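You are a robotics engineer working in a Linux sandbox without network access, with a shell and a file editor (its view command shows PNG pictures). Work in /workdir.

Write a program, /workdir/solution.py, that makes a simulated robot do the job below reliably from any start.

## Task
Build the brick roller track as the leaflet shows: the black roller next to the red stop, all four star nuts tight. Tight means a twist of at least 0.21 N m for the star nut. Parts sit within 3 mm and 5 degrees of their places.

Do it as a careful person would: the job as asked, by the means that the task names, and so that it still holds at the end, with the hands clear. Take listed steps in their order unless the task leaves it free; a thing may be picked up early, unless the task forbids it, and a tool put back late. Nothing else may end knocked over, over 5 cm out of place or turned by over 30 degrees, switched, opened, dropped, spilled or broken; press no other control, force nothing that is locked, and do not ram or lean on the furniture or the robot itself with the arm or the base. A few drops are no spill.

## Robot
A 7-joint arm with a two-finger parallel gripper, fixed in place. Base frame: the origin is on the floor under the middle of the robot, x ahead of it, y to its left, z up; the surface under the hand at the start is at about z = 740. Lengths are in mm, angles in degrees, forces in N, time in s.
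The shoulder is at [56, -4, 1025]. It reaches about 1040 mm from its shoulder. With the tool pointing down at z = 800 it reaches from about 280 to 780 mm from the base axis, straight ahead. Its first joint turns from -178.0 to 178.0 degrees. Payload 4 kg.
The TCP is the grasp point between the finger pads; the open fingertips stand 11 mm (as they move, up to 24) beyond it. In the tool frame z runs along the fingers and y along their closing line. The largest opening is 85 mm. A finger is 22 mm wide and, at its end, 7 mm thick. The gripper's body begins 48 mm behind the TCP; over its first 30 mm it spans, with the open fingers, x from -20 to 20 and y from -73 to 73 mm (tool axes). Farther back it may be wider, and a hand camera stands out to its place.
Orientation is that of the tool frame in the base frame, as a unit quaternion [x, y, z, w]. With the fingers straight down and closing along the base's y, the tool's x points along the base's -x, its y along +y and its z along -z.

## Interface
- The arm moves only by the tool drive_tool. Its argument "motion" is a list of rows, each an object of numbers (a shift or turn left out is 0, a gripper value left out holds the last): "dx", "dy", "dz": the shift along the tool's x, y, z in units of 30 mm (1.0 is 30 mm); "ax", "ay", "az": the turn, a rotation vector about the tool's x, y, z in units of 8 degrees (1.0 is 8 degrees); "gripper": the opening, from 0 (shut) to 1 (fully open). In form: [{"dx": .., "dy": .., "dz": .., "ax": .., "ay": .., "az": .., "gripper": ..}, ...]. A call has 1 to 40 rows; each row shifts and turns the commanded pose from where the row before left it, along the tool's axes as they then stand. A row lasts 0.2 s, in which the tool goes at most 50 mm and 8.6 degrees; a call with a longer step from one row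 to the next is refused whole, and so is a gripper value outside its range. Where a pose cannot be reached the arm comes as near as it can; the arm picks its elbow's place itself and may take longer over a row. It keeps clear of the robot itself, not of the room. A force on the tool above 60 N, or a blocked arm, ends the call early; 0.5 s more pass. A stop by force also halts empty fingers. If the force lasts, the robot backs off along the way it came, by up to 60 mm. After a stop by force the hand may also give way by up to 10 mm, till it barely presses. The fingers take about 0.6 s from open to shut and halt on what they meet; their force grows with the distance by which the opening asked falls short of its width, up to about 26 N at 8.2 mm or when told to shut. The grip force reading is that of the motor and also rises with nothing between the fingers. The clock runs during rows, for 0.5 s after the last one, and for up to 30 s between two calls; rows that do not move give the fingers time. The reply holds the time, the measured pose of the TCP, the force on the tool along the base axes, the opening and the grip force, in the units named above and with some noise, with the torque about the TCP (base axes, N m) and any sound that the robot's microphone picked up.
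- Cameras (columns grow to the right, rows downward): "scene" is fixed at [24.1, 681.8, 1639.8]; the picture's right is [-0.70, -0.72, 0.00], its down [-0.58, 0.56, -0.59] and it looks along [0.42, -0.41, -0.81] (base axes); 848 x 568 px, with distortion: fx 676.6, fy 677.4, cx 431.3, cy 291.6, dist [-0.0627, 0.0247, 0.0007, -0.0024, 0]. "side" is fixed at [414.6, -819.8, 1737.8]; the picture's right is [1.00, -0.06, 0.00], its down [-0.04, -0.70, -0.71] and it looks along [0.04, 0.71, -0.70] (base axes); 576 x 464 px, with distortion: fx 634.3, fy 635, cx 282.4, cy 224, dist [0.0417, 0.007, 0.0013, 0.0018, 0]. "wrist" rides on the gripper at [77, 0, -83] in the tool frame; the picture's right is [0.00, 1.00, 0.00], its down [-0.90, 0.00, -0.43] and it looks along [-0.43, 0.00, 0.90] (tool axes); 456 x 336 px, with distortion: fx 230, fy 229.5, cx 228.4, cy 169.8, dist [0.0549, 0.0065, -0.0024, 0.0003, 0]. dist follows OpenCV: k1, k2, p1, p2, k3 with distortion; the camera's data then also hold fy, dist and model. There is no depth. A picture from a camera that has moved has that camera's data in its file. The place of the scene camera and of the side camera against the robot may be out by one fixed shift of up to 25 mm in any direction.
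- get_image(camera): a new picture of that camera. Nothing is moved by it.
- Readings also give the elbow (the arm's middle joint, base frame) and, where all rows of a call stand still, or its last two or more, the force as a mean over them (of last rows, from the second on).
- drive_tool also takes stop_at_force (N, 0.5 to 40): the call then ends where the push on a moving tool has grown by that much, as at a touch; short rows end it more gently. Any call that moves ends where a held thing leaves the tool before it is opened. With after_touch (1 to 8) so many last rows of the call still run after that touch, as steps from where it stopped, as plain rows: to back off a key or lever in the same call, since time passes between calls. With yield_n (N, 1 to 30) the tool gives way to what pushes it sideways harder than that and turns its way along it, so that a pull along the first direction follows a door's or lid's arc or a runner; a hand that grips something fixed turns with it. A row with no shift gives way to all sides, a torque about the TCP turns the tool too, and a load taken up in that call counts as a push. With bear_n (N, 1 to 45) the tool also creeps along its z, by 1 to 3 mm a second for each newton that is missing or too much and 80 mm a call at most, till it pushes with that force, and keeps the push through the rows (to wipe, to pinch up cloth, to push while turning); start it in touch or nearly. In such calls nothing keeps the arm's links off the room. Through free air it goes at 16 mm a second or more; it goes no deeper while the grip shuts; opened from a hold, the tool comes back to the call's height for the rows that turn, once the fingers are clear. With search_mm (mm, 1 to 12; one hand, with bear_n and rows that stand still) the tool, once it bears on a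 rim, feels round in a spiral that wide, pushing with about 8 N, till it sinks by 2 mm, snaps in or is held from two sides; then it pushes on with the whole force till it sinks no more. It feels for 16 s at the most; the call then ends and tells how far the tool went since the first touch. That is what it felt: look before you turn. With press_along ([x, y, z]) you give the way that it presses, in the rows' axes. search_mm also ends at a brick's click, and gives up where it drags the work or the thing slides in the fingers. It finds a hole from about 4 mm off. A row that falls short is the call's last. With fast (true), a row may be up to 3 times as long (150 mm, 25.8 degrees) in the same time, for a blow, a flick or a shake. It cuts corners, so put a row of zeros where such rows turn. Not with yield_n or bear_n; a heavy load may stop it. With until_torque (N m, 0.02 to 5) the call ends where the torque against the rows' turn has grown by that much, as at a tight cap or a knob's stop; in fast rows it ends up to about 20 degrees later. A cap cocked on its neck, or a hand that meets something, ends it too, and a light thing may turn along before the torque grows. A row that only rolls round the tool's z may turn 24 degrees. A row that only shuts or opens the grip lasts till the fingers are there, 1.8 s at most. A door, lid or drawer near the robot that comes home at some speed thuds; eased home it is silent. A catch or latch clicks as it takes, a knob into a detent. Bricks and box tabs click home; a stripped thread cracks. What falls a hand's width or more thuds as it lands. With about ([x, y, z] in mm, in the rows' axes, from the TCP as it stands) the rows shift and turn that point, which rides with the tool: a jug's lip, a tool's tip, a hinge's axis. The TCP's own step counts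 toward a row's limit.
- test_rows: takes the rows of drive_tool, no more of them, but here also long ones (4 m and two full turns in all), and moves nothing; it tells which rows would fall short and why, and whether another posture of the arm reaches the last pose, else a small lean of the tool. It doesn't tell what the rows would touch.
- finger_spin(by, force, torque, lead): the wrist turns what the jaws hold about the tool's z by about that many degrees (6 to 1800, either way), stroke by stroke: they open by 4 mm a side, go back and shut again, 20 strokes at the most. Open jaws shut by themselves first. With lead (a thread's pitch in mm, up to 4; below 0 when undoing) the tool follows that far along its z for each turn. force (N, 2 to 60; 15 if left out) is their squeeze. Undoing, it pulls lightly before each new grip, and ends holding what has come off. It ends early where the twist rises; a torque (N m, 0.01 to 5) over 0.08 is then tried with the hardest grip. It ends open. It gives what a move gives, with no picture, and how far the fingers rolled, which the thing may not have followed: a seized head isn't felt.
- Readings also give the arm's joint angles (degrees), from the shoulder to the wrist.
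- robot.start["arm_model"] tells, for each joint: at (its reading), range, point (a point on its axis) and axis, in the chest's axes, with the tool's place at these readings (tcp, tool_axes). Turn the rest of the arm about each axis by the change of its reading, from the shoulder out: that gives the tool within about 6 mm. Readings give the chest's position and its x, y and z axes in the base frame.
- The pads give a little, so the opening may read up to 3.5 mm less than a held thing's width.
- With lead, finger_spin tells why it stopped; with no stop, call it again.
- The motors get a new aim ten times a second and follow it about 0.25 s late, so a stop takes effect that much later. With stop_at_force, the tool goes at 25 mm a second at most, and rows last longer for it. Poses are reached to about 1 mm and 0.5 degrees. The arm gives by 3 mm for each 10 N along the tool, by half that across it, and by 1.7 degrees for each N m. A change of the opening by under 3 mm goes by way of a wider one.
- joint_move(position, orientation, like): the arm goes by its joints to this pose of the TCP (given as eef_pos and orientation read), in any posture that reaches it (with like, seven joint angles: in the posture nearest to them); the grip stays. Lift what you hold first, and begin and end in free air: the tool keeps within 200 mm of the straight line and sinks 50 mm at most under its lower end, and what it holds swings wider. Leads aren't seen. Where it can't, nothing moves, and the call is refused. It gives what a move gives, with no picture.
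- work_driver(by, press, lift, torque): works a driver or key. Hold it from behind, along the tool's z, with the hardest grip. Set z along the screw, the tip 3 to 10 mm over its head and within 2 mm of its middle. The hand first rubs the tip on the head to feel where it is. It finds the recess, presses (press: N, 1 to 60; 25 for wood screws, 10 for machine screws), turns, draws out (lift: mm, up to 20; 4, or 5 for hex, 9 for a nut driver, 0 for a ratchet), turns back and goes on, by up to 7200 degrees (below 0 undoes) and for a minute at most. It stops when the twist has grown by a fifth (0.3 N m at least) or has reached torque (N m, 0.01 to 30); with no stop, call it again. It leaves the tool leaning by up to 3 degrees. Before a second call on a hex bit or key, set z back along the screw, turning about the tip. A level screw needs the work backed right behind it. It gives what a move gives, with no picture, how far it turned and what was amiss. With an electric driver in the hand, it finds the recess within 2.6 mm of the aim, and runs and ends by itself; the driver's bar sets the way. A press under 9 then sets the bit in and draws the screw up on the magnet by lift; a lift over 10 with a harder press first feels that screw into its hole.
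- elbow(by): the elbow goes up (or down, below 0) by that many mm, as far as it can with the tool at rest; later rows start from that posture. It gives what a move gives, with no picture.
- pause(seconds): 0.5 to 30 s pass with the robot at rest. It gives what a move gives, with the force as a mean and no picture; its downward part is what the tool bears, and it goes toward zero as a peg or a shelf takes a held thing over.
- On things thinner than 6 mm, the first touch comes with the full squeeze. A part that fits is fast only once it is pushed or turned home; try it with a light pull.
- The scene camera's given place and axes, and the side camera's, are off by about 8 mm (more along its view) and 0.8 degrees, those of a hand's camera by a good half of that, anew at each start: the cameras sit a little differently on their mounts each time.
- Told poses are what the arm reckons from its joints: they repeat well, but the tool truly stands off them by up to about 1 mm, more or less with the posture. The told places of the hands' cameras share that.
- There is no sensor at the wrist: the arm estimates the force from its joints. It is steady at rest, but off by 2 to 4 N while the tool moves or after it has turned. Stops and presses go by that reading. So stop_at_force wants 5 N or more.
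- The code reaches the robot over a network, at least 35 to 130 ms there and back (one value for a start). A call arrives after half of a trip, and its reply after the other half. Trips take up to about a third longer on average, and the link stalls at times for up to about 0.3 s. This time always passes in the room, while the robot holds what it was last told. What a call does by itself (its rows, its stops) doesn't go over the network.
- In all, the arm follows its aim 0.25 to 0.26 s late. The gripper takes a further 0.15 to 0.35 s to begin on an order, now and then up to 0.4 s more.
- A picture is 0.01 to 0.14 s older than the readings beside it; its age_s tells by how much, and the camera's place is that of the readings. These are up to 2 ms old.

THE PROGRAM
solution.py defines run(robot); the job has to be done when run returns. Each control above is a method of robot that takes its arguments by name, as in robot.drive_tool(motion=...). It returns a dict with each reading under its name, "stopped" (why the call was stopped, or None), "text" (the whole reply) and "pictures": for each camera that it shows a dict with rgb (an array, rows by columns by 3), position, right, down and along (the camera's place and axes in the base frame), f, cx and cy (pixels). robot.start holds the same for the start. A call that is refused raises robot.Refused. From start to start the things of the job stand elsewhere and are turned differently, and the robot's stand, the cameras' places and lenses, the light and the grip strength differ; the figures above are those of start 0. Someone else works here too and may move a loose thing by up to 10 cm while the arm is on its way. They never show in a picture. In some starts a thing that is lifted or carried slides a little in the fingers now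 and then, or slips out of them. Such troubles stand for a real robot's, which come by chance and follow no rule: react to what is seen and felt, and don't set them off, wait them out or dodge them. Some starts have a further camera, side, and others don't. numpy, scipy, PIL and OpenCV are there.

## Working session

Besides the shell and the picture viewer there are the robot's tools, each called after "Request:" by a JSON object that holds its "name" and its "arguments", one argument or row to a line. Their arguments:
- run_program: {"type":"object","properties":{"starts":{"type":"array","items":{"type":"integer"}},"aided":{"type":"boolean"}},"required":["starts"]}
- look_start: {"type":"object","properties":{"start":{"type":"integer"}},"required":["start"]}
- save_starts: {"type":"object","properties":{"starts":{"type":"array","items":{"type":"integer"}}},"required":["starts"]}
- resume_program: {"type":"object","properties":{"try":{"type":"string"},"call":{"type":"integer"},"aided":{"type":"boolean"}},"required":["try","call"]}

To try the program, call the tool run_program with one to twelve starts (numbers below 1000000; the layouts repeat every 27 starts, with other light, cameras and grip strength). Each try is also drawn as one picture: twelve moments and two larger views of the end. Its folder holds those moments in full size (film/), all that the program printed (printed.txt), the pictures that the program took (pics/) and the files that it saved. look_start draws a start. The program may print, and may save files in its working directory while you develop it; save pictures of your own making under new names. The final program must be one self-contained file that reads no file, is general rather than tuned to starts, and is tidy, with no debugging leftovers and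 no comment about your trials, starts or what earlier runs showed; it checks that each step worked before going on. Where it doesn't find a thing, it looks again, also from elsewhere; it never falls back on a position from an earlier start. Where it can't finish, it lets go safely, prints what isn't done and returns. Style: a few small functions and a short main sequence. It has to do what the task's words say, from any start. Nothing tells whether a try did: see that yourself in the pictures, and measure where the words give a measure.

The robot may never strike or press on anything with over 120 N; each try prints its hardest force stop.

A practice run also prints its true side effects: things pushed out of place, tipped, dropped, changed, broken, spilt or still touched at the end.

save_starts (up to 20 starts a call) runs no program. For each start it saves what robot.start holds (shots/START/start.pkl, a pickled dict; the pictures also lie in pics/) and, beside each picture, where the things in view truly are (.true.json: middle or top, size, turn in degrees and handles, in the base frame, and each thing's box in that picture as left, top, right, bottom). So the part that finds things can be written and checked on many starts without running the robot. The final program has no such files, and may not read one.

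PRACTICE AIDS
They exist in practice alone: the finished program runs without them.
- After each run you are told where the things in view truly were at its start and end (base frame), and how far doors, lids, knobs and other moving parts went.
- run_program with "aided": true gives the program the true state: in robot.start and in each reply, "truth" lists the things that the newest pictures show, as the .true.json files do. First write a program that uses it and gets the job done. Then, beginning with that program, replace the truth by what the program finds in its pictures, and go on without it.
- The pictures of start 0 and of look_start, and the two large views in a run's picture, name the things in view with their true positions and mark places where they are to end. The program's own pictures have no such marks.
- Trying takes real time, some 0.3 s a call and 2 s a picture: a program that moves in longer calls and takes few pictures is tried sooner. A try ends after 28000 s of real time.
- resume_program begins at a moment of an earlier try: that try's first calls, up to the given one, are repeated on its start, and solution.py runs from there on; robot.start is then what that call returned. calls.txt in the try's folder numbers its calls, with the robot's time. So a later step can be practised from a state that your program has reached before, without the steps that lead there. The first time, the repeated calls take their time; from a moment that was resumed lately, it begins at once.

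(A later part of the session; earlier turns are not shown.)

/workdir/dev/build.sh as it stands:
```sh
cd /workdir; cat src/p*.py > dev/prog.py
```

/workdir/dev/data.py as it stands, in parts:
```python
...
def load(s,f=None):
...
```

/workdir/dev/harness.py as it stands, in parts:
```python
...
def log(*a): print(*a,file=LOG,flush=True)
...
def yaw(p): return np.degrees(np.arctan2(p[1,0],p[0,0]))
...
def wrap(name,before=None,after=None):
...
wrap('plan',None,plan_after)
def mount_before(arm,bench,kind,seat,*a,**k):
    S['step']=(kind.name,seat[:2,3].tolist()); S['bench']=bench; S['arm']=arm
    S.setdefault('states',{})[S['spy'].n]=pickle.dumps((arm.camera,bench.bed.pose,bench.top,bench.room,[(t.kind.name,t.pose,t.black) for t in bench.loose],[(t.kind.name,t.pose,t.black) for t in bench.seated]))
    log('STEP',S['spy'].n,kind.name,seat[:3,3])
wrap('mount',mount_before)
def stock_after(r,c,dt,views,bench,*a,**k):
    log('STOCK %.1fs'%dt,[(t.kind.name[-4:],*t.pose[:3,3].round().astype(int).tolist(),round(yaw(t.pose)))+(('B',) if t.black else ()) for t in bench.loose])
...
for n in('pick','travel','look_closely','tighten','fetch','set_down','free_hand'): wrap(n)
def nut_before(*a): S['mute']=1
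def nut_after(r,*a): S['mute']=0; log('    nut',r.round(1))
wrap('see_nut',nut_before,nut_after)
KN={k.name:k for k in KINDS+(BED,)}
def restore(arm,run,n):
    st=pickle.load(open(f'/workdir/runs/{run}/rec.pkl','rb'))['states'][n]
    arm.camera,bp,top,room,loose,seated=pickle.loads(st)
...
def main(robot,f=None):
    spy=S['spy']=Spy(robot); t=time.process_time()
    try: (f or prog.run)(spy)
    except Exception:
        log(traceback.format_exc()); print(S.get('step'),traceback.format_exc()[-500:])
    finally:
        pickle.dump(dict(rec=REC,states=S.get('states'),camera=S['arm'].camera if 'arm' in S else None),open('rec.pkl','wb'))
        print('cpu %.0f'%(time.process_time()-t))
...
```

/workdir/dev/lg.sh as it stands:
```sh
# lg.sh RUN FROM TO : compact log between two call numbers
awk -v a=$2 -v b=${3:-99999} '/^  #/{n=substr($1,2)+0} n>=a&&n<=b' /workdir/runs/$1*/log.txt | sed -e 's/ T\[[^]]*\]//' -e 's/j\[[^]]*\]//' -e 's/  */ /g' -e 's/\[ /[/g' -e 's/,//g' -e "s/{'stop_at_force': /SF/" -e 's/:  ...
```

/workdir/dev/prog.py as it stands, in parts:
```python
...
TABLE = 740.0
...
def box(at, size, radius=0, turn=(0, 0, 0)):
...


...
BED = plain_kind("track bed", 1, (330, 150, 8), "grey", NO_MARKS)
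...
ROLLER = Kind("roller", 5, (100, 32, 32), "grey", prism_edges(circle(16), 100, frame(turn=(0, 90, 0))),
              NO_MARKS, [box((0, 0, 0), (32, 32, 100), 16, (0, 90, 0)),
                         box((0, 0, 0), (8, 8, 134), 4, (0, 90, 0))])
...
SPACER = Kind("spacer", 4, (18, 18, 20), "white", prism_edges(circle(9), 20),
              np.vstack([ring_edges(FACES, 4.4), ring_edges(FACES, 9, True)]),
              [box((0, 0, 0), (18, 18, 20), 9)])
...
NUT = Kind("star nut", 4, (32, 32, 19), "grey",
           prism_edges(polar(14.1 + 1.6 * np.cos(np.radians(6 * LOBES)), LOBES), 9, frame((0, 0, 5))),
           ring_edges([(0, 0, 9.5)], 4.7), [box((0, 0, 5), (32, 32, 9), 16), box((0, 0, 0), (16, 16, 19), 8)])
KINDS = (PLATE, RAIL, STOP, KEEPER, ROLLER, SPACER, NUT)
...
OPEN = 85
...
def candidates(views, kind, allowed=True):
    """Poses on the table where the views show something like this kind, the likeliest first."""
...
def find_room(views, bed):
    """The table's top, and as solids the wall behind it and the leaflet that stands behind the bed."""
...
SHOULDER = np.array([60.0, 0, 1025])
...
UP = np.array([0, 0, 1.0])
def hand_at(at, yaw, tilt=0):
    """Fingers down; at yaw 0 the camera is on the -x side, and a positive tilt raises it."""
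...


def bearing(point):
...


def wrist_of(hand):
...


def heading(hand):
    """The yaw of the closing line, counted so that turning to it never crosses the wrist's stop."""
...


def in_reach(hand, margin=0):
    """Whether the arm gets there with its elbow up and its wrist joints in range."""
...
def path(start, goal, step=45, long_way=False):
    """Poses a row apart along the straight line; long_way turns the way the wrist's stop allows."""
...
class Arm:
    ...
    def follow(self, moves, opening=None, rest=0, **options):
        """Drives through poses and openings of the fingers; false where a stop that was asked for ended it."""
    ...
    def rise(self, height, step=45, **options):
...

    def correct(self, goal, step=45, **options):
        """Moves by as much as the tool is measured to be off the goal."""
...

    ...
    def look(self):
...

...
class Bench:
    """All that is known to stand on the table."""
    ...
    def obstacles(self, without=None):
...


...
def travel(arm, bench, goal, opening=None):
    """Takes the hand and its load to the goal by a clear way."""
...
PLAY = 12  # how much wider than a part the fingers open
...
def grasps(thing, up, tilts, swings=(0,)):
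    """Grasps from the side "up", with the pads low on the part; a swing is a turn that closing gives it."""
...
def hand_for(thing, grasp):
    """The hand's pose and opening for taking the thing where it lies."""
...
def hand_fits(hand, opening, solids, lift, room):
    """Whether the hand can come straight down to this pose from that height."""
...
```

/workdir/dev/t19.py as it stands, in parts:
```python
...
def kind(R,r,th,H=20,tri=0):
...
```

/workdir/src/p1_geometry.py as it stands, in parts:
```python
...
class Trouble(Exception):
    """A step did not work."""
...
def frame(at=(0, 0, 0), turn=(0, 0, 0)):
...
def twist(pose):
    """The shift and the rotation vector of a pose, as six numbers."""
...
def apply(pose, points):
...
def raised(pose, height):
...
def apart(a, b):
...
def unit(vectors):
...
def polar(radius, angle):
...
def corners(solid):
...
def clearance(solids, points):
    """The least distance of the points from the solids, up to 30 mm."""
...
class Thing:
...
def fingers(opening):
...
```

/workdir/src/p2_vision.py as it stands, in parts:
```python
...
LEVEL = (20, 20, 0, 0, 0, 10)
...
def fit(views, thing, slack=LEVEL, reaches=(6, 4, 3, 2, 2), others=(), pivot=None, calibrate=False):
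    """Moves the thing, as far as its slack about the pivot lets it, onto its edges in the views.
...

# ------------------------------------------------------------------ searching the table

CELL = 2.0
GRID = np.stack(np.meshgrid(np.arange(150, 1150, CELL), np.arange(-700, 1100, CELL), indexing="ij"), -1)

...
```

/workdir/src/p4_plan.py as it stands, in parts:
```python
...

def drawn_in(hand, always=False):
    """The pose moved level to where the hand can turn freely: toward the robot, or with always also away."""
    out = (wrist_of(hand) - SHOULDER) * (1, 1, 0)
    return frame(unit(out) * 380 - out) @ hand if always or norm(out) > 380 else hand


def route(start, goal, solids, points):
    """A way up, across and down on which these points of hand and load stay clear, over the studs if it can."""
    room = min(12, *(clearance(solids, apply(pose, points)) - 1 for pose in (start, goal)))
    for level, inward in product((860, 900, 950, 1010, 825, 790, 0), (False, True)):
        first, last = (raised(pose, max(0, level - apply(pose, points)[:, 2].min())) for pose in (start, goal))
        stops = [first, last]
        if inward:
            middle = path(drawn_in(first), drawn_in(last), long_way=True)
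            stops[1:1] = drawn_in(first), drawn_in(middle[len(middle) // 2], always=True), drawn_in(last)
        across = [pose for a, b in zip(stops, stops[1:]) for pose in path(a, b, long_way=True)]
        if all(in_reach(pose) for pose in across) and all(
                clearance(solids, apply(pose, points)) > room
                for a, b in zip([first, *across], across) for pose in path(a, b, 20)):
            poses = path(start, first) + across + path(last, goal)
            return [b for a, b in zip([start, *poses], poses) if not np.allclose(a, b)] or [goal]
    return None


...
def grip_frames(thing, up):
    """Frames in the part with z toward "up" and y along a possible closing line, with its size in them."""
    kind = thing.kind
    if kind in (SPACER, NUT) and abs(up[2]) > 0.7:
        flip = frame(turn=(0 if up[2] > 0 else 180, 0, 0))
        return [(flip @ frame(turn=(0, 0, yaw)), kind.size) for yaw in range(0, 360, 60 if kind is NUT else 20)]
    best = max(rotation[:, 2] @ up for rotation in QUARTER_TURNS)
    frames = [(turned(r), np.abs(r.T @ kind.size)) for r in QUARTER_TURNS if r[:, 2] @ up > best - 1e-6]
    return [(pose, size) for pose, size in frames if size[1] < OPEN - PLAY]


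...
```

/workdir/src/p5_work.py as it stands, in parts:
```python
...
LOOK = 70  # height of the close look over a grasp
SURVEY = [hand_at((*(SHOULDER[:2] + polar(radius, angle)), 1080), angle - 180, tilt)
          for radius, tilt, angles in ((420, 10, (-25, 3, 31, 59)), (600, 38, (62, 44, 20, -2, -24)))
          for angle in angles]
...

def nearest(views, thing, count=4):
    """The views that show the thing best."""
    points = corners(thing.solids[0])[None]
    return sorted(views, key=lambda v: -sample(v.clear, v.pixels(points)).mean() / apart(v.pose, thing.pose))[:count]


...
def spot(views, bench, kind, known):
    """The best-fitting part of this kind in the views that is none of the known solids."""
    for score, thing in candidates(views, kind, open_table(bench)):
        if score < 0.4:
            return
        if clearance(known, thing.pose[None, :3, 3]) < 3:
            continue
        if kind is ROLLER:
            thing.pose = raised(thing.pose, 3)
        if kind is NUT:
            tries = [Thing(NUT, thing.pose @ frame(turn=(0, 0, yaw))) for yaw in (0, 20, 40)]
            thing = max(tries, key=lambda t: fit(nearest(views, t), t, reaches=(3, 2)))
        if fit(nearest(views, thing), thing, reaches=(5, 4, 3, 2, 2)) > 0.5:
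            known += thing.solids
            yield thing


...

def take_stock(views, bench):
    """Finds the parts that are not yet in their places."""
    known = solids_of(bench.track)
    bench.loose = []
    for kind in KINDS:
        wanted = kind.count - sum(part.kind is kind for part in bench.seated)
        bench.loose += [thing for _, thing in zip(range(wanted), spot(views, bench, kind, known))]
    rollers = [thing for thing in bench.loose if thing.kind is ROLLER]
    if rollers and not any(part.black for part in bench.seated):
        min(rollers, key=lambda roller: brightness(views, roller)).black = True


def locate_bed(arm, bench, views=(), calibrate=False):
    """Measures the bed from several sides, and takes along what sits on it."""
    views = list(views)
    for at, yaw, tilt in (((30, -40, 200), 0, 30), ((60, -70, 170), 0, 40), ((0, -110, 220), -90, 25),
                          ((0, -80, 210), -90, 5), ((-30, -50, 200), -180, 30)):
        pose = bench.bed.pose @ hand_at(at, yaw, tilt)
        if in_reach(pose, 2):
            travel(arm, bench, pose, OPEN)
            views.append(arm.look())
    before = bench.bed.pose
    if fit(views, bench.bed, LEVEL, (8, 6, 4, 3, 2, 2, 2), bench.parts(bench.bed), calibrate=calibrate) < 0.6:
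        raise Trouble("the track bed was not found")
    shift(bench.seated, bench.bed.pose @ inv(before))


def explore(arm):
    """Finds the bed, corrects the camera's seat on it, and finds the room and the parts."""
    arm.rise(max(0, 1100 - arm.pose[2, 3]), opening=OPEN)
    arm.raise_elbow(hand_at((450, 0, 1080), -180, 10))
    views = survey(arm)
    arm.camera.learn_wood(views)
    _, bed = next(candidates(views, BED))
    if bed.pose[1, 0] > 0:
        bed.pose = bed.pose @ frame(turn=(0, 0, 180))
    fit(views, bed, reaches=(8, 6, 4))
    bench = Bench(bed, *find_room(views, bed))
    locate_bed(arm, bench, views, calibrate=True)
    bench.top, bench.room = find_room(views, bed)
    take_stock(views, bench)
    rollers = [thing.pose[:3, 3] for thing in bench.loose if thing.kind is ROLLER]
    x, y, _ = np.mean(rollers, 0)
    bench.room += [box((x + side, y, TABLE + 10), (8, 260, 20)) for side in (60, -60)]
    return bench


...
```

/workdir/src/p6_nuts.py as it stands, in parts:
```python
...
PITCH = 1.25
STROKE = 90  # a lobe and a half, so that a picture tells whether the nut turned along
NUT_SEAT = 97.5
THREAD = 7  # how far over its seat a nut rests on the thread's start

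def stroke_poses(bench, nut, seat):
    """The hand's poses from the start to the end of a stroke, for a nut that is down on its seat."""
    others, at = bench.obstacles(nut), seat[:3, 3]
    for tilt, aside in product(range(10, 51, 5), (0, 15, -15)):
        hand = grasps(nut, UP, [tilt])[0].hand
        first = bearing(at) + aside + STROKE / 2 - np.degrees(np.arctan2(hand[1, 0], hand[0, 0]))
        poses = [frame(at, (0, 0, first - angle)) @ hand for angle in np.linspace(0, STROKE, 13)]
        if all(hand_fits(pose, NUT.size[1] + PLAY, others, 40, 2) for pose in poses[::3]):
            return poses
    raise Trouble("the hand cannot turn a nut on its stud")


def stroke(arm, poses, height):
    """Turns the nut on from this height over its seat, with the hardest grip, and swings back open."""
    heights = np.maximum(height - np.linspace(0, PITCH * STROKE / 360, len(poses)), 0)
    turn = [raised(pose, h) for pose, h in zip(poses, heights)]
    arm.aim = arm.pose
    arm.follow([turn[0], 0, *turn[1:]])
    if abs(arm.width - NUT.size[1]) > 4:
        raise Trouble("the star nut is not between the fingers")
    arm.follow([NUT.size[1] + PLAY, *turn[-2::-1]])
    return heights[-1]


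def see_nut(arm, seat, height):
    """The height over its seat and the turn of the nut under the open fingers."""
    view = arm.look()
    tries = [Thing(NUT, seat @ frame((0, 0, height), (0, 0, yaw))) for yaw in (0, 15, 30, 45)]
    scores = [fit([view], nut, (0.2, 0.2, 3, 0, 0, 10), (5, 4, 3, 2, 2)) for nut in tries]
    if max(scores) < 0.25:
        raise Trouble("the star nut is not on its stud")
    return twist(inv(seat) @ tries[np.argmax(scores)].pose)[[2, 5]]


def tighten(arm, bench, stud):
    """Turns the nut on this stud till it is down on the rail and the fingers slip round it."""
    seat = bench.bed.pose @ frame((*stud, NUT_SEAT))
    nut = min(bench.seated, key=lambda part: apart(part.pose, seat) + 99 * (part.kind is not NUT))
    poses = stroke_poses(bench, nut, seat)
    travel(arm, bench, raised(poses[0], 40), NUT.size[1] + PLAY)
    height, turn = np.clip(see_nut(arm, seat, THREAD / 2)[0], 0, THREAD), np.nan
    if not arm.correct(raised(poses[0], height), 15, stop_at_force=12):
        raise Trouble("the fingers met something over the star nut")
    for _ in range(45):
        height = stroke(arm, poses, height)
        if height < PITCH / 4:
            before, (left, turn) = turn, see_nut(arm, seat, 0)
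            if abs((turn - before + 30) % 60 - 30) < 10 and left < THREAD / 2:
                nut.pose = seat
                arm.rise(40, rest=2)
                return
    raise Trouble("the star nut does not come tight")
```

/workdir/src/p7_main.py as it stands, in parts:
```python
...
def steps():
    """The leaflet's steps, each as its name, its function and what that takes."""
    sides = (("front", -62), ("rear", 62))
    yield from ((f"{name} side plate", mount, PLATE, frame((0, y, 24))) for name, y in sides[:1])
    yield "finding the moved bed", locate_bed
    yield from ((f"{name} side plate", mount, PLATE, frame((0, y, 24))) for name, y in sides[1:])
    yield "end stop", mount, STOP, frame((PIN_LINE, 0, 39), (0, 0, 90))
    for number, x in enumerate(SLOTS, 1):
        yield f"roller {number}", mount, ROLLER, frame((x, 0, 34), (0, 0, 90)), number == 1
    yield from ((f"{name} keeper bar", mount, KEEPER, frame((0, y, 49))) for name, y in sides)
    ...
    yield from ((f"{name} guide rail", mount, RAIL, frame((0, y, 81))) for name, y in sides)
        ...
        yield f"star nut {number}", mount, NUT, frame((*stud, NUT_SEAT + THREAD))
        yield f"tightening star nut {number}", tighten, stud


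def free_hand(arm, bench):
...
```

Request:
{"name": "resume_program", "arguments": {
  "try": "018_start0",
  "call": 349
}}

```text
start 0: the program ran to its end; ended at 1052 s after 181 calls; force stops 0; side effects: none; picture: runs/026_start0/film.png
truly, at the start (base frame, mm): track bed middle [578.0, 250.0, 791.0], turned -90.0 degrees; slotted side plate middle [518.0, 489.0, 760.0], turned -1.0 degrees; keeper bar middle [545.0, 537.0, 745.0], turned -2.0 degrees; guide rail middle [519.0, 590.0, 747.0], turned 0.0 degrees; slotted side plate middle [494.0, 35.0, 760.0], turned -2.0 degrees; keeper bar middle [491.0, -34.0, 745.0], turned -3.0 degrees; guide rail middle [541.0, -90.0, 747.0], turned -3.0 degrees; steel roller middle [405.0, 251.0, 759.0], turned -90.0 degrees; steel roller middle [405.0, 199.0, 759.0], turned -90.0 degrees; steel roller middle [405.0, 147.0, 759.0], turned -90.0 degrees; steel roller middle [405.0, 354.0, 759.0], turned -90.0 degrees; brake roller middle [405.0, 303.0, 759.0], turned -90.0 degrees; end stop middle [438.0, 91.0, 775.0], turned -101.0 degrees; spacer middle [719.0, 633.0, 750.0], turned -98.0 degrees; spacer middle [334.0, 89.0, 750.0], turned 170.0 degrees; spacer middle [435.0, 660.0, 750.0], turned 53.0 degrees
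truly, at the end (base frame, mm): track bed middle [560.0, 250.0, 791.0], turned -91.0 degrees; slotted side plate middle [622.0, 249.0, 768.0], turned 89.0 degrees; keeper bar middle [622.0, 249.0, 793.0], turned 89.0 degrees; guide rail middle [622.0, 249.0, 825.0], turned 89.0 degrees; slotted side plate middle [498.0, 251.0, 768.0], turned 89.0 degrees; keeper bar middle [499.0, 252.0, 793.0], turned 89.0 degrees; guide rail middle [498.0, 252.0, 825.0], turned 89.0 degrees; steel roller middle [563.0, 302.0, 778.0], turned -91.0 degrees; steel roller middle [560.0, 251.0, 778.0], turned -91.0 degrees; steel roller middle [560.0, 198.0, 778.0], turned -91.0 degrees; steel roller middle [564.0, 354.0, 778.0], turned -91.0 degrees; brake roller middle [559.0, 146.0, 778.0], turned 89.0 degrees; end stop middle [558.0, 109.0, 783.0], turned -91.0 degrees; spacer middle [620.0, 114.0, 808.0], turned -129.0 degrees; spacer middle [495.0, 116.0, 808.0], turned 80.0 degrees; spacer middle [501.0, 386.0, 808.0], turned -39.0 degrees
0.25 fingers rolled: 1.0; strokes: 2; stopped: the twist at the wrist rose to the torque asked for [ 3.33 21.39]
0.35 fingers rolled: 1.0; strokes: 2; stopped: the twist at the wrist rose to the torque asked for [ 3.29 19.49]
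0.45 fingers rolled: 2.0; strokes: 2; stopped: the twist at the wrist rose to the torque asked for [ 3.22 22.55]
0.25 fingers rolled: 1.0; strokes: 2; stopped: the twist at the wrist rose to the torque asked for [ 0.81 19.26]
0.35 fingers rolled: 1.0; strokes: 2; stopped: the twist at the wrist rose to the torque asked for [ 1.03 16.47]
0.45 fingers rolled: 20.0; strokes: 1 [ 0.68 17.64]
cpu 2
```

```bash
cd /workdir; sh dev/lg.sh 026 0 200 | grep -v "fit nut q" | awk 'NR<32 || /nut/ || NR%9==0'
```

```text
 #1 pause t495 [623.5 238.6 905.3] F[-0.3 -2.1 -0.4] w26.0 {'seconds': 0.5} 
STEP 1 star nut [135. -62. 104.5]
 plan 0.0s star nut [539.58 -182.76 749.5 ] cost -45 tilt 10/10 swing 0 head -328/-91 hold [-1.09 0. 19.28]
 #2 38 t504 [540.3 -182.1 839.4] F[-0.4 1.0 -0.9] w43.9 
 #4 3 t505 [541.6 -181.5 798.6] F[-1.5 -0.7 0.3] w43.9 
 #6 4 t507 [541.8 -180.8 769.2] F[1.6 0.1 -0.3] w43.9 SF12} 
 #8 1 t509 [541.9 -180.8 769.5] F[1.3 0.0 -0.5] w31.2 
 #9 5 t510 [542.2 -181.4 808.7] F[0.9 0.8 -0.4] w31.2 
 fit nut hand q0.91 d [-0. 0.5 0.3 0. -0.1 -0. ] at [539.9 -182.2 789. ] 31.3 err []
 #11 35 t518 [498.0 113.7 884.1] F[0.7 0.7 -2.8] w31.2 
 fit nut hand q0.80 d [0. 0.3 0.2 -0. 0.3 0. ] at [498.4 116.3 864.4] -90.6 err []
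 fit bed q0.00 d [0. 0. 0. 0. 0. -0.] at [561.3 250.1 744. ] -90.5 err []
 #13 3 t520 [498.5 113.5 876.2] F[-0.1 0.2 -0.5] w31.2 
 off [[0.5 0.1 7.7] [0.5 0.1 7.7]] defl [0.5 0.2 -0.3]
 #14 5 t521 [497.9 112.6 869.0] F[-0.2 -0.8 4.9] w30.8 SF12} 
 fit nut hand q0.86 d [0. 0.4 0.1 -0. -0.1 0. ] at [498.3 114.9 849.1] -90.7 err []
 off [[-0.1 -0.8 0.5] [-0.1 -0.8 0.5]] defl [-0.1 -0.7 1.5]
 #16 3 t522 [497.9 112.6 869.0] F[-3.9 -2.3 10.5] w30.8 SF15} 
 off [[-0.2 -0.8 0.5] [-0.1 -0.8 0.5]] defl [-0.1 -0.7 5. ]
 #17 1 t523 [497.9 112.6 869.0] F[-0.2 -0.3 0.6] w30.8 
 #18 1 t524 [498.0 112.6 869.0] F[0.6 0.2 0.0] w38.7 
 #19 4 t526 [498.4 112.4 928.8] F[0.9 0.6 -2.7] w38.7 
 #20 9 t528 [495.3 109.7 900.7] F[1.0 0.2 -1.0] w43.9 
 nut [5.9 64.3]
 #22 5 t530 [494.2 110.5 868.1] F[-0.7 0.9 1.6] w43.9 SF12} 
 #23 14 t534 [492.8 118.4 867.0] F[0.6 -1.6 2.8] w30.8 
 #24 13 t538 [495.4 110.2 866.6] F[0.6 -0.5 -1.0] w43.9 
 #25 14 t542 [492.3 118.5 867.3] F[2.8 1.7 2.4] w30.8 
 #26 13 t545 [494.2 109.6 866.1] F[-1.8 -0.4 -2.2] w43.9 
 #27 14 t549 [493.4 118.3 867.1] F[-0.1 -2.9 0.3] w30.8 
 #28 13 t553 [495.2 110.5 866.4] F[-0.6 1.2 -1.0] w43.9 
 #33 14 t572 [492.3 118.8 865.4] F[0.0 -4.8 1.1] w30.8 
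 #42 13 t607 [495.2 110.1 864.6] F[0.0 0.2 -0.7] w44.9 
 #51 14 t642 [492.8 118.4 862.0] F[4.5 -3.8 1.6] w30.4 
 nut [-0.1 -5.7]
 #60 14 t676 [491.7 118.8 860.8] F[-2.0 -1.7 0.6] w30.0 
 nut [2. 17.4]
 nut [1.5 46.7]
 nut [0.5 11.3]
 #69 14 t701 [491.3 118.9 861.7] F[-3.2 -4.0 -0.3] w30.0 
 nut [2.6 44.3]
 nut [3.2 16.9]
 nut [2.6 41.2]
 #78 14 t726 [489.6 119.5 861.5] F[-5.4 -1.1 0.8] w30.4 
 nut [1.9 15. ]
 nut [0.5 15.6]
 #87 finger_spin t756 [497.8 115.2 858.5] F[0.0 0.6 -0.3] w46.0 {'by': 20 'force': 60 'torque': 0.25} the twist at the wrist rose to the torque asked 
 nut [3.3 21.4]
 nut [3.3 19.5]
 nut [3.2 22.5]
STEP 93 star nut [-135. -62. 104.5]
 plan 0.0s star nut [629.47 -231.08 749.5 ] cost -45 tilt 10/10 swing 0 head -336/-91 hold [-1.09 0. 19.28]
 #94 21 t788 [631.0 -229.9 839.1] F[0.2 0.2 -2.5] w44.9 
 fit nut hand q0.85 d [0. 0.5 0.1 0. 0.1 -0. ] at [628.7 -230.2 789.4] 25.9 err []
 fit nut hand q0.64 d [0. 0.4 0.5 0. -0.1 -0. ] at [502.3 385.7 861.6] -90.7 err []
 #105 3 t805 [500.3 384.0 876.3] F[-0.7 1.6 0.0] w30.8 
 fit nut hand q0.80 d [0. 0.4 0.1 0. 0.3 0. ] at [500.9 385.4 848.8] -90.2 err []
 #111 4 t811 [500.3 383.2 928.0] F[0.9 -1.7 1.0] w38.7 
 nut [6.9 0.1]
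 #120 13 t837 [500.2 383.2 866.5] F[1.4 0.6 0.2] w44.9 
 #129 14 t871 [497.6 386.4 865.1] F[-2.8 2.5 -0.6] w30.8 
 #138 13 t906 [500.6 383.4 864.3] F[0.5 0.4 -0.9] w44.9 
 #147 14 t939 [498.0 386.2 861.8] F[-2.3 1.8 0.2] w30.8 
 #156 13 t973 [499.6 383.2 861.1] F[2.0 1.2 -1.1] w44.5 
 nut [1.7 3.7]
 nut [0.9 36.8]
 nut [0.7 8.5]
 nut [0.7 18.9]
 nut [1. 19.1]
 #174 3 t1018 [500.6 385.9 858.8] F[-2.0 0.9 -0.3] w44.5 
 nut [0.8 19.3]
 nut [1. 16.5]
 nut [0.7 17.6]
```

```bash
cd /workdir/runs; for d in 009* 010* 011* 018* 025* 026*; do echo $d $(stat -c %y $d/solution.py | cut -c12-19) $(stat -c %y $d/calls.txt | cut -c12-19) $(tail -1 $d/calls.txt | cut -c1-30) $(stat -c %w $d | cut -c12-19); done; nproc; uptime
```

```text
009_start1 00:10:10 00:00:00 151 161.1 s drive_tool 00:10:10
009_start14 00:10:11 00:00:00 151 154.0 s drive_tool 00:10:11
009_start17 00:10:11 00:00:00 151 154.5 s drive_tool 00:10:11
010_start0 00:15:32 00:00:00 151 154.5 s drive_tool 00:15:32
010_start10 00:16:36 00:00:00 125 138.9 s get_image 00:16:36
010_start11 00:15:34 00:00:00 151 155.9 s drive_tool 00:15:34
010_start12 00:15:30 00:00:00 151 157.1 s drive_tool 00:15:30
010_start2 00:16:31 00:00:00 151 163.9 s drive_tool 00:16:31
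010_start3 00:16:03 00:00:00 151 157.4 s drive_tool 00:16:03
010_start4 00:16:37 00:00:00 151 170.3 s drive_tool 00:16:37
010_start5 00:16:35 00:00:00 151 166.0 s drive_tool 00:16:35
010_start6 00:16:04 00:00:00 151 164.5 s drive_tool 00:16:04
010_start7 00:16:03 00:00:00 151 165.3 s drive_tool 00:16:03
010_start8 00:15:35 00:00:00 151 158.7 s drive_tool 00:15:35
010_start9 00:16:05 00:00:00 151 152.8 s drive_tool 00:16:05
011_start13 00:22:10 00:00:00 263 329.5 s drive_tool 00:22:10
011_start15 00:21:23 00:00:00 263 327.6 s drive_tool 00:21:23
011_start16 00:21:22 00:00:00 242 296.2 s drive_tool 00:21:22
011_start18 00:21:47 00:00:00 263 317.9 s drive_tool 00:21:47
011_start19 00:21:45 00:00:00 203 250.7 s get_image 00:21:45
011_start20 00:22:07 00:00:00 209 257.2 s drive_tool 00:22:07
011_start21 00:21:47 00:00:00 263 346.1 s drive_tool 00:21:47
011_start22 00:21:23 00:00:00 252 316.5 s drive_tool 00:21:23
011_start23 00:22:09 00:00:00 264 339.8 s drive_tool 00:22:09
011_start24 00:21:47 00:00:00 263 324.0 s drive_tool 00:21:47
011_start25 00:21:23 00:00:00 263 325.7 s drive_tool 00:21:23
011_start26 00:22:10 00:00:00 155 190.4 s get_image 00:22:10
018_start0 01:11:10 00:00:00 349 494.2 s drive_tool 01:11:10
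025_start0 01:58:55 00:00:00 452 717.1 s drive_tool 01:58:55
026_start0 02:12:55 00:00:00 530 1052.1 s drive_tool 02:12:55
2
 02:39:44 up  3:43,  0 users,  load average: 0.00, 0.00, 0.00
```

```bash
cd /workdir; python3 - <<'EOF'
p='src/p2_vision.py'; s=open(p).read()
s=s.replace('''

# ------------------------------------------------------------------ searching the table
''','''

def fit_nut(views, nut, slack=LEVEL):
    """Fits a star nut whose turn is not known."""
    tries = [Thing(NUT, nut.pose @ frame(turn=(0, 0, yaw))) for yaw in (0, 15, 30, 45)]
    scores = [fit(views, thing, slack, (5, 4, 3, 2, 2)) for thing in tries]
    nut.pose = tries[np.argmax(scores)].pose
    return max(scores)


# ------------------------------------------------------------------ searching the table
''')
open(p,'w').write(s)

p='src/p5_work.py'; s=open(p).read()
a=s.index('SURVEY = ['); b=s.index('def nearest(')
s=s[:a]+'''SURVEY = [(420, 10, angle) for angle in (-25, 3, 31, 59)] + [(600, 38, angle) for angle in (62, 44, 20, -2, -24)]


def survey(arm, aside=0):
    """Pictures of the whole table from above all that stands on it."""
    views = []
    arm.rise(max(0, 1080 - arm.pose[2, 3]), opening=OPEN)
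    for radius, tilt, angle in SURVEY:
        pose = hand_at((*(SHOULDER[:2] + polar(radius, angle + aside)), 1080), angle + aside - 180, tilt)
        arm.follow(path(arm.aim, pose, long_way=True), rest=2)
        views.append(arm.look())
    return views


'''+s[b:]
s=s.replace('''        if kind is NUT:
            tries = [Thing(NUT, thing.pose @ frame(turn=(0, 0, yaw))) for yaw in (0, 20, 40)]
            thing = max(tries, key=lambda t: fit(nearest(views, t), t, reaches=(3, 2)))
        if fit(nearest(views, thing), thing, reaches=(5, 4, 3, 2, 2)) > 0.5:
''','''        if (fit_nut if kind is NUT else fit)(nearest(views, thing), thing) > 0.5:
''')
s=s.replace('''def locate_bed(''','''def missing(bench):
    return [kind for kind in KINDS if sum(thing.kind is kind for thing in bench.loose + bench.seated) < kind.count]


def find_parts(arm, bench, views):
    """Takes stock, with further pictures from elsewhere while parts are missing."""
    take_stock(views, bench)
    for aside in (11, -11):
        if missing(bench):
            views = views + survey(arm, aside)
            take_stock(views, bench)


def locate_bed(''')
s=s.replace('''    take_stock(views, bench)
    rollers = [thing.pose''','''    find_parts(arm, bench, views)
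    rollers = [thing.pose''')
s=s.replace("(8, 260, 20)) for side in (60, -60)]","(8, 260, 20)) for side in (60, -60)]\n    bench.room.append(box((x, y, TABLE), (128, 260, 6)))")
open(p,'w').write(s)

p='src/p6_nuts.py'; s=open(p).read()
a=s.index('def stroke_poses'); b=s.index('def stroke(')
s=s[:a]+'''def stroke_poses(bench, nut, at):
    """The hand's poses from the start to the end of a stroke round a nut that stands there."""
    others = bench.obstacles(nut)
    for tilt, aside in product(range(10, 51, 5), (0, 15, -15)):
        hand = grasps(nut, UP, [tilt])[0].hand
        first = bearing(at) + aside + STROKE / 2 - np.degrees(np.arctan2(hand[1, 0], hand[0, 0]))
        poses = [frame(at, (0, 0, first - angle)) @ hand for angle in np.linspace(0, STROKE, 13)]
        if all(hand_fits(pose, NUT.size[1] + PLAY, others, 40, 2) for pose in poses[::3]):
            return poses
    raise Trouble("the hand cannot turn a nut on its stud")


'''+s[b:]
a=s.index('def see_nut')
s=s[:a]+'''def see_nut(arm, bench, nut, poses):
    """Measures the nut from above these poses of the hand."""
    views = []
    for pose in poses:
        travel(arm, bench, raised(pose, 40), NUT.size[1] + PLAY)
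        views.append(arm.look())
    if fit_nut(views, nut, (3, 3, 4, 0, 0, 10)) < 0.3:
        raise Trouble("the star nut is not on its stud")


def turn_home(arm, nut, poses, height):
    """Strokes till the nut should be down and no longer turns along with the fingers."""
    before = np.nan
    for _ in range(45):
        height = stroke(arm, poses, height)
        if height < PITCH / 2:
            nut.pose[2, 3] = poses[0][2, 3] - grasp_height + height
    raise Trouble("the star nut does not come tight")
'''
s=s[:s.index('def turn_home')]+'''def tighten(arm, bench, stud):
    """Turns the nut on this stud till the fingers slip round it, and checks that it is down on the rail."""
    seat = bench.bed.pose @ frame((*stud, NUT_SEAT))
    nut = min((part for part in bench.seated if part.kind is NUT), key=lambda part: apart(part.pose, seat))
    see_nut(arm, bench, nut, stroke_poses(bench, nut, seat[:3, 3])[::-12])
    height, turn = np.clip(nut.pose[2, 3] - seat[2, 3], 0, THREAD), np.nan
    nut.pose[2, 3] = seat[2, 3]
    poses = stroke_poses(bench, nut, nut.pose[:3, 3])
    if not arm.correct(raised(poses[0], height), 15, stop_at_force=12):
        raise Trouble("the fingers met something over the star nut")
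    for _ in range(45):
        height = stroke(arm, poses, height)
        if height < PITCH / 2 and fit_nut([arm.look()], nut, (1, 1, 0, 0, 0, 10)) > 0.25:
            before, turn = turn, twist(nut.pose)[5]
            if abs((turn - before + 30) % 60 - 30) < 10:
                break
    else:
        raise Trouble("the star nut does not come tight")
    see_nut(arm, bench, nut, poses[::12])
    if nut.pose[2, 3] - seat[2, 3] > 3:
        raise Trouble("the star nut sticks before it is down")
'''
open(p,'w').write(s)

p='src/p7_main.py'; s=open(p).read()
s=s.replace('''        yield f"tightening star nut {number}", tighten, stud
''','''        yield f"tightening star nut {number}", tighten, stud
        yield "finding the moved bed", locate_bed
''')
s=s.replace("    take_stock(views, bench)\n","    find_parts(arm, bench, views)\n")
open(p,'w').write(s)

p='dev/harness.py'; s=open(p).read()
a=s.index('def nut_before'); b=s.index('KN={')
s=s[:a]+'''def nut_before(*a): S['mute']=1
def nut_after(r,c,dt,views,nut,*a):
    S['mute']=0
    if nut.pose[2,3]>800: log('    nut q%.2f'%r,len(views),nut.pose[:3,3].round(1),'%.0f'%(yaw(nut.pose)%60))
wrap('fit_nut',nut_before,nut_after)
'''+s[b:]
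s=s.replace("""def mount_before(arm,bench,kind,seat,*a,**k):
    S['step']=(kind.name,seat[:2,3].tolist());""","""def mount_before(arm,bench,step,*a,**k):
    S['k']=S.get('k',-1)+1; name=list(prog.steps())[S['k']][0]
    S['step']=name;""")
s=s.replace("""[(t.kind.name,t.pose,t.black) for t in bench.seated]))
    log('STEP',S['spy'].n,kind.name,seat[:3,3])
wrap('mount',mount_before)""","""[(t.kind.name,t.pose,t.black) for t in bench.seated]))
    S.setdefault('ks',{})[S['spy'].n]=S['k']
    log('STEP',S['spy'].n,name)
wrap('persist',mount_before)""")
s=s.replace("dict(rec=REC,states=S.get('states'),","dict(rec=REC,states=S.get('states'),ks=S.get('ks'),")
open(p,'w').write(s)
EOF
sh dev/build.sh; cp dev/wrapper.py solution.py; cd dev; python3 -c "import harness"; rm -f log.txt; cat t10.py; grep -n "print" ../src/*.py
```

```text
from data import *
import time,sys,itertools
P=np.dstack([GRID,GRID[...,0]*0+TABLE])
for s in map(int,sys.argv[1:]):
    cam,V,tr=load(s); S=V['survey']; t0=time.time()
    sc,bed=next(candidates(S,BED))
    fit(S,bed,reaches=(8,6,4)); fit(S+V['calib'],bed,reaches=(8,6,4,3,2,2,2),calibrate=True)
    top,room=find_room(S,bed)
    allowed=(distance(top,P-(0,0,20))<-3)&(distance(room[1]._replace(half=room[1].half+(100,0,0),pose=room[1].pose@frame((100,0,0))),P+(0,0,5))>5)
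    known=[bed]; out=[]
    for k in KINDS:
        o=[]
        for sc,t in itertools.islice(candidates(S,k,allowed),60):
            if clearance([x for q in known for x in q.solids],t.pose[None,:3,3])<6: continue
            if k is ROLLER: t.pose[2,3]+=3
            near=sorted(S,key=lambda v:apart(v.pose,t.pose))[:4]
            q=fit(near,t,reaches=(4,3,2,2))
            e=min([norm(t.pose[:2,3]-x['centre'][:2]) for x in tr if NAMES[x['name']] is k]+[99])
            o.append('%d/%d%s'%(sc*100,q*100,'(%.1f)'%e if e<20 else ''))
            if len(o)<=k.count: known.append(t)
            else: break
        out.append(k.name.split()[-1][:3]+' '+' '.join(o[:k.count])+' ['+' '.join(o[k.count:])+']')
    print(s,' '.join(out))
../src/p2_vision.py:182:    """Plus over a part's footprint and minus over a band around it."""
../src/p7_main.py:43:            print("trouble:", trouble)
../src/p7_main.py:62:        print(f"Stopped ({trouble}). Not done:", ", ".join(step[0] for step in todo))
```

```bash
cd /workdir/dev; cat > dry.py <<'EOF'
"""planner-only run on the saved surveys"""
from data import *
import time,sys,os
KN={k.name:k for k in KINDS+(BED,)}
def bench_of(s):
    f=f'/workdir/data/bench{s}.pkl'
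    if not os.path.exists(f):
        cam,V,tr=load(s); S=V['survey']
        _,bed=next(candidates(S,BED))
        if bed.pose[1,0]>0: bed.pose=bed.pose@frame(turn=(0,0,180))
        fit(S,bed,reaches=(8,6,4)); fit(S+V['calib'],bed,reaches=(8,6,4,3,2,2,2),calibrate=True)
        b=Bench(bed,*find_room(S,bed)); take_stock(S,b)
        pickle.dump((bed.pose,b.top,b.room,[(t.kind.name,t.pose,t.black) for t in b.loose]),open(f,'wb'))
    bp,top,room,loose=pickle.load(open(f,'rb'))
    b=Bench(Thing(BED,bp),top,room); b.loose=[Thing(KN[n],p,k) for n,p,k in loose]
    x,y,_=np.mean([t.pose[:3,3] for t in b.loose if t.kind is ROLLER],0)
    b.room+=[box((x+side,y,TABLE+10),(8,260,20)) for side in(60,-60)]+[box((x,y,TABLE),(128,260,6))]
    return b
class Fake(Arm):
    def __init__(s): s.aim=hand_at((450,0,1080),-180,10); s.load=None; s.w=85; s.reading={'wrist_force':[0,0,0]}
    pose=property(lambda s:s.aim); width=property(lambda s:s.w)
    def follow(s,moves,opening=None,rest=0,**o):
        for m in moves:
            if np.isscalar(m): s.w=m
            else: s.aim=m
        if opening is not None: s.w=opening
        return True
    def look(s): return None
out=[]
def tilt(h): return round(np.degrees(np.arccos(-h[2,2])))
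def pick(arm,bench,thing,grasp):
    hand,opening=hand_for(thing,grasp); travel(arm,bench,raised(hand,prog.LOOK),opening)
    arm.aim=raised(hand,40); arm.w=grasp.width; arm.load,arm.hold=thing,inv(grasp.hand); out.append('%s%d%s'%(thing.kind.name.split()[-1][:2],tilt(hand),'s%d'%grasp.swing*bool(grasp.swing)))
def press(arm,bench,seat): arm.aim=bench.bed.pose@seat@inv(arm.hold)
def tighten(arm,bench,stud):
    seat=bench.bed.pose@frame((*stud,NUT_SEAT)); P=stroke_poses(bench,bench.seated[-1],seat[:3,3]); out.append('T%d'%tilt(P[0]))
    for p in P[::-12]: travel(arm,bench,raised(p,40),44)
sd=prog.set_down
def set_down(arm,bench,place): out.append('->%s'%place[:3,3].round().astype(int).tolist()); sd(arm,bench,place)
def lb(arm,bench):
    n=len(out); f=prog.fit; prog.fit=lambda v,*a,**k:(out.append('V%d'%len(v)) if len(v)<4 else 0) or 1
    LB(arm,bench); prog.fit=f
LB=prog.locate_bed
prog.pick=pick; prog.enter=lambda *a:0; prog.press_home=press; prog.tighten=tighten; prog.see_hold=lambda a:0; prog.set_down=set_down; prog.locate_bed=lb
if __name__=='__main__':
  for s in map(int,sys.argv[1:]):
    b=bench_of(s); arm=Fake(); out.clear(); t=time.time(); m=[k.name for k in missing(b)]
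    for name,f,*a in prog.steps():
        try: f(arm,b,*a)
        except Trouble as e:
            out.append('!!%s: %s'%(name,e)); arm.load=None; arm.aim=raised(arm.aim,150)
            if f is prog.mount and a[0] is not SPACER: break
    print(s,m or '','%.0fs'%(time.time()-t),' '.join(out),flush=True)
EOF
(python3 dry.py $(seq 0 13) > o1.txt 2>&1 &  python3 dry.py $(seq 14 26) > o2.txt 2>&1; wait); cat o1.txt o2.txt
```

```text
0  2s pl0 pl10 st10 ro10 ro0 ro10 ro10 ro10 ba30 ba35 sp10 sp10 sp10 sp40 ra35 ra45 nu10 T10 nu10 T10 nu25 T10 nu45 T10
1 ['star nut'] 1s pl10 pl30 st10 ro10 ro10 ro10 ro10 ro10 ba35 ba35 sp10 sp15 sp10 sp30 ra45 ra45 nu10 T10 nu15 T20 nu30 T10 !!star nut 4: no star nut was found
2  2s pl10 pl10 st10 ro10 ro10 ro10 ro10 ro10 ba35 ba35 sp10 sp10 sp40 sp35 ra40 ra45 nu10 T10 nu10 T10 nu10 T10 nu45s8 ->[502, -310, 750] nu10 T10
3 ['star nut'] 1s pl10 pl10 st10 ro10 ro10 ro10 ro10 ro10 ba35 ba35 sp10 sp10 sp10 sp35 ra35 ra45 nu10 T10 nu10 T10 nu15 T10 !!star nut 4: no star nut was found
4  2s pl10 pl10 st10 ro10 ro10 ro10 ro10 ro10 ba35 ba35 sp10 sp10 sp10 sp15 ra45 ra45 nu10 T10 nu10 T10 nu10 T10 nu15 T10
5  2s pl10 pl5 st10 ro10 ro0 ro10 ro10 ro10 ba35 ba35 sp10 sp10 sp10 sp25 ra45 ra45 nu10 T10 nu10 T10 nu20 T10 nu35 T10
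6  2s pl10 pl10 st10 ro10 ro10 ro10 ro10 ro10 ba35 ba35 sp10 sp10 sp10 sp25 ra45 ra45 nu10 T10 nu10 T10 nu30 T10 nu35 T10
7  2s pl10 pl10 st10 ro10 ro0 ro10 ro10 ro10 ba35 ba35 sp10 sp10 sp10 sp40 ra45 ra45 nu10 T10 nu10 T10 nu10 T10 nu65 T10
8  2s pl10 pl10 st10 ro10 ro10 ro10 ro10 ro10 ba30 ba40s8 ->[502, -310, 745] ba35 sp10 sp10 sp10 sp10 ra45 ra45 nu10 T10 nu10 T10 nu10 T10 nu20 T10
9  2s pl10 pl10 st10 ro10 ro10 ro10 ro10 ro10 ba35 ba35 sp10 sp10 sp10 sp20 ra45 ra45 nu10 T10 nu10 T10 nu15 T10 nu25 T10
10  2s pl10 pl10 st10 ro10 ro10 ro10 ro10 ro10 ba30 ba35 sp10 sp10 sp10 sp15 ra35 ra45 nu10 T10 nu10 T10 nu30 T10 nu50 T10
11 ['star nut'] 2s pl10 pl10 st10 ro10 ro10 ro10 ro10 ro10 ba35 ba40 sp10 sp10 sp10 sp30 ra45 ra45 nu10 T10 nu10 T10 nu45 T10 !!star nut 4: no star nut was found
12  3s pl10 pl0s-8 ->[549, -228, 760] pl10 st10 ro10 ro10 ro10 ro10 ro10 ba35 ba35 sp10 sp15 sp10 sp20 ra45 ra55 nu10 T10 nu15 T20 nu25 T10 nu40 T10
13 ['spacer'] 2s pl10 pl10 st10 ro10 ro0 ro5 ro10 ro10 ba35 ba35 sp10 sp10 sp15 !!spacer 4: no spacer was found ra45 ra45 nu10 T10 nu10 T10 nu10 T10 nu15 T10
14  2s pl15 pl10 st10 ro10 ro10 ro10 ro10 ro10 ba15 ba35 sp10 sp10 sp45 sp45 ra40 ra45 nu10 T10 nu10 T10 nu10 T10 nu35 T10
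15 ['star nut'] 1s pl10 pl10 st10 ro10 ro10 ro10 ro10 ro10 ba35 ba60s24 ->[549, -228, 745] !!rear keeper bar: no clear way for the hand
16  2s pl10 pl10 st10 ro10 ro10 ro10 ro10 ro10 ba30 ba35 sp10 sp10 sp30 sp35 ra35 ra45 nu10 T10 nu20 T10 nu10 T10 nu20 T10
17  3s pl10 pl30 st10 ro10 ro10 ro10 ro10 ro10 ba35 ba35 sp10 sp10 sp10 sp25 ra45 ra45 nu10 T10 nu10 T10 nu20 T10 !!star nut 4: the star nut cannot be taken where it lies
18 ['spacer'] 3s pl10 pl10 st10 ro10 ro10 ro10 ro10 ro10 ba35 ba35 sp10 sp10 sp25 !!spacer 4: no spacer was found ra40 ra45 nu10 T10 nu15 T10 nu25 T10 nu60s24 ->[502, -310, 750] nu10 T10
19 ['star nut'] 2s pl10 pl10 st10 ro10 ro10 ro10 ro10 ro10 ba35 ba35 sp10 sp10 sp20 sp20 ra45 ra45 nu10 T10 nu10 T10 nu35 T10 !!star nut 4: no star nut was found
20  2s pl10 pl25 st10 ro10 ro10 ro10 ro10 ro10 ba30 ba35 sp10 sp10 sp10 sp25 ra45 ra45 nu10 T10 nu10 T10 nu10 T10 nu30 T10
21  2s pl10 pl10 st10 ro10 ro10 ro0 ro10 ro10 ba30 ba35 sp10 sp10 sp10 sp10 ra35 ra45 nu10 T10 nu10 T10 nu10 T10 !!star nut 4: no clear way for the hand
22  2s pl10 pl10 st10 ro10 ro10 ro10 ro10 ro10 ba35 ba35 sp10 sp10 sp10 sp10 ra45 ra45 nu10 T10 nu10 T10 nu20 T10 nu40 T10
23  2s pl10 pl10 st10 ro10 ro10 ro10 ro10 ro10 ba35 ba35 sp10 sp10 sp10 sp10 ra45 ra45 nu10 T10 nu10 T10 nu20 T10 nu25 T10
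24  2s pl10 pl10 st10 ro10 ro10 ro10 ro10 ro10 ba35 ba35 sp10 sp10 sp10 sp20 ra35 ra45 nu10 T10 nu30 T10 nu10 T10 nu40 T10
25  2s pl10 pl10 st5 ro10 ro10 ro10 ro10 ro10 ba35 ba35 sp10 sp10 sp10 sp40 ra30 ra45 nu10 T10 nu10 T10 nu20 T10 nu30 T10
26 ['spacer'] 2s pl10 pl25 st10 ro10 ro10 ro10 ro10 ro10 ba35 ba35 sp10 sp15 sp10 !!spacer 4: no spacer was found ra45 ra45 nu10 T10 nu15 T20 nu10 T10 nu25 T10
```

```bash
cd /workdir/dev; cat > t21.py <<'EOF'
from dry import *
for s in range(27):
    b=bench_of(s); c=corners(b.top)
    print(s,'table x%d..%d y%d..%d'%(c[:,0].min(),c[:,0].max(),c[:,1].min(),c[:,1].max()),[(t.kind.name[-3:],*t.pose[:2,3].round().astype(int).tolist(),round(norm(t.pose[:2,3]-(60,0)))) for t in b.loose if norm(t.pose[:2,3]-(60,0))>860])
EOF
python3 t21.py
```

```text
0 table x298..796 y-368..856 [('cer', 720, 634, 915), ('nut', 651, 734, 942)]
1 table x444..944 y-468..764 [('cer', 819, 427, 871), ('nut', 701, 602, 880)]
2 table x350..846 y-420..816 [('cer', 720, 594, 888), ('nut', 747, 533, 870)]
3 table x348..846 y-318..818 [('cer', 596, 722, 899)]
4 table x346..846 y-468..766 []
5 table x350..844 y-368..822 [('nut', 651, 687, 907)]
6 table x348..846 y-368..834 [('nut', 626, 696, 897), ('nut', 663, 633, 874)]
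7 table x398..896 y-416..814 [('cer', 756, 598, 918), ('nut', 769, 651, 962)]
8 table x300..796 y-420..814 []
9 table x298..796 y-418..818 []
10 table x298..794 y-318..852 [('nut', 588, 804, 962)]
11 table x298..794 y-318..872 [('cer', 489, 753, 867), ('nut', 640, 731, 933)]
12 table x398..896 y-368..824 [('nut', 643, 702, 913)]
13 table x398..894 y-418..814 []
14 table x298..794 y-368..864 [('cer', 631, 740, 934), ('cer', 753, 651, 951), ('nut', 541, 718, 864)]
15 table x348..846 y-318..840 [('bar', 542, 782, 919), ('cer', 599, 701, 884)]
16 table x298..796 y-468..766 [('cer', 646, 634, 864), ('cer', 753, 560, 891)]
17 table x350..846 y-368..828 [('nut', 749, 609, 919)]
18 table x350..846 y-368..830 [('nut', 774, 543, 897)]
19 table x398..894 y-416..810 [('nut', 606, 674, 867)]
20 table x350..844 y-368..814 []
21 table x300..796 y-418..814 [('nut', 716, 583, 878)]
22 table x348..844 y-368..820 [('nut', 638, 697, 906)]
23 table x348..846 y-418..814 []
24 table x298..796 y-418..816 [('nut', 710, 641, 913)]
25 table x298..796 y-368..858 [('cer', 617, 732, 920), ('nut', 604, 670, 863)]
26 table x446..944 y-418..802 []
```

```bash
cd /workdir; sed -i 's/for yaw in range(0, 360, 60 if kind is NUT else 20)\]/for yaw in range(0, 360, 15)]/' src/p4_plan.py; sh dev/build.sh; cd dev; python3 dry.py 2 7 17 18 21 | sed 's/.*ra[0-9]* nu/nu/'; cat > t22.py <<'EOF'
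from dry import *
R=prog.route
def route(start,goal,solids,points):
    r=R(start,goal,solids,points)
    if r is None:
        print('start',twist(start).round(),heading(start),tilt(start),'goal',twist(goal).round(),heading(goal),tilt(goal),[clearance(solids,apply(p,points)) for p in(start,goal)])
        for h in (0,20,40,60,100): print(h,[(in_reach(raised(p,h)),round(norm(wrist_of(raised(p,h))-SHOULDER)),round(clearance(solids,apply(raised(p,h),points)),1)) for p in(start,goal)])
    return r
prog.route=route
for s in map(int,sys.argv[1:]):
    b=bench_of(s); arm=Fake(); out.clear()
    for name,f,*a in prog.steps():
        try: f(arm,b,*a)
        except Trouble as e:
            print(s,name,e,out[-3:]); break
EOF
python3 t22.py 15 21 17
```

```text
nu10 T10 nu10 T10 nu10 T10 nu30 T10
nu10 T10 nu10 T10 nu10 T10 nu50 T10
nu10 T10 nu10 T10 nu20 T10 nu55 T10
nu10 T10 nu10 T10 nu20 T10 nu55 T10
nu10 T10 nu10 T10 nu10 T10 nu30 T10
start [ 531.  777.  804. -145.  -28.  -83.] -158.24826497783928 60 goal [ 538. -232.  789. -146.  -26.  -84.] -160.0 60 [30.0, np.float64(25.0)]
0 [(np.True_, 717, 30.0), (np.True_, 404, np.float64(25.0))]
20 [(np.True_, 715, 30.0), (np.True_, 400, 30.0)]
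40 [(np.True_, 714, 30.0), (np.True_, 397, 30.0)]
60 [(np.True_, 714, 30.0), (np.True_, 396, 30.0)]
100 [(np.True_, 714, 30.0), (np.True_, 396, 30.0)]
15 rear keeper bar no clear way for the hand ['ba35', 'ba60s24', '->[549, -228, 745]']
```

```bash
cd /workdir; python3 - <<'EOF'
p='src/p4_plan.py'; s=open(p).read()
a=s.index('def drawn_in'); b=s.index('def route(')
s=s[:a]+'''def drawn_in(hand, radius, always=False):
    """The pose moved level till the wrist is no farther than this from the shoulder, or always just so far."""
    out = (wrist_of(hand) - SHOULDER) * (1, 1, 0)
    return frame(unit(out) * radius - out) @ hand if always or norm(out) > radius else hand


'''+s[b:]
s=s.replace("for level, inward in product((860, 900, 950, 1010, 825, 790, 0), (False, True)):","for level, radius in product((860, 900, 950, 1010, 1060, 825, 790, 0), (None, 380, 560)):")
s=s.replace('''        if inward:
            middle = path(drawn_in(first), drawn_in(last), long_way=True)
            stops[1:1] = drawn_in(first), drawn_in(middle[len(middle) // 2], always=True), drawn_in(last)
''','''        if radius:
            inner = path(drawn_in(first, radius), drawn_in(last, radius), long_way=True)
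            stops[1:1] = drawn_in(first, radius), drawn_in(inner[len(inner) // 2], radius, always=True), inner[-1]
''')
open(p,'w').write(s)
EOF
sh dev/build.sh; cd dev; python3 dry.py 15 8 12; cat ../solution.py
```

```text
15 ['star nut'] 8s pl10 pl10 st10 ro10 ro10 ro10 ro10 ro10 ba35 ba60s24 ->[549, -228, 745] ba35 sp10 sp10 sp15 sp35 ra40 ra45 nu10 T10 nu25 T10 nu40s8 ->[549, -228, 750] nu10 T10 !!star nut 4: no star nut was found
8  2s pl10 pl10 st10 ro10 ro10 ro10 ro10 ro10 ba30 ba40s8 ->[502, -310, 745] ba35 sp10 sp10 sp10 sp10 ra45 ra45 nu10 T10 nu10 T10 nu10 T10 nu20 T10
12  3s pl10 pl0s-8 ->[549, -228, 760] pl10 st10 ro10 ro10 ro10 ro10 ro10 ba35 ba35 sp10 sp15 sp10 sp15 ra45 ra55 nu10 T10 nu15 T20 nu25 T10 nu40 T10
import sys; sys.path.insert(0,'/workdir/dev')
import harness
def run(robot): harness.main(robot)
```

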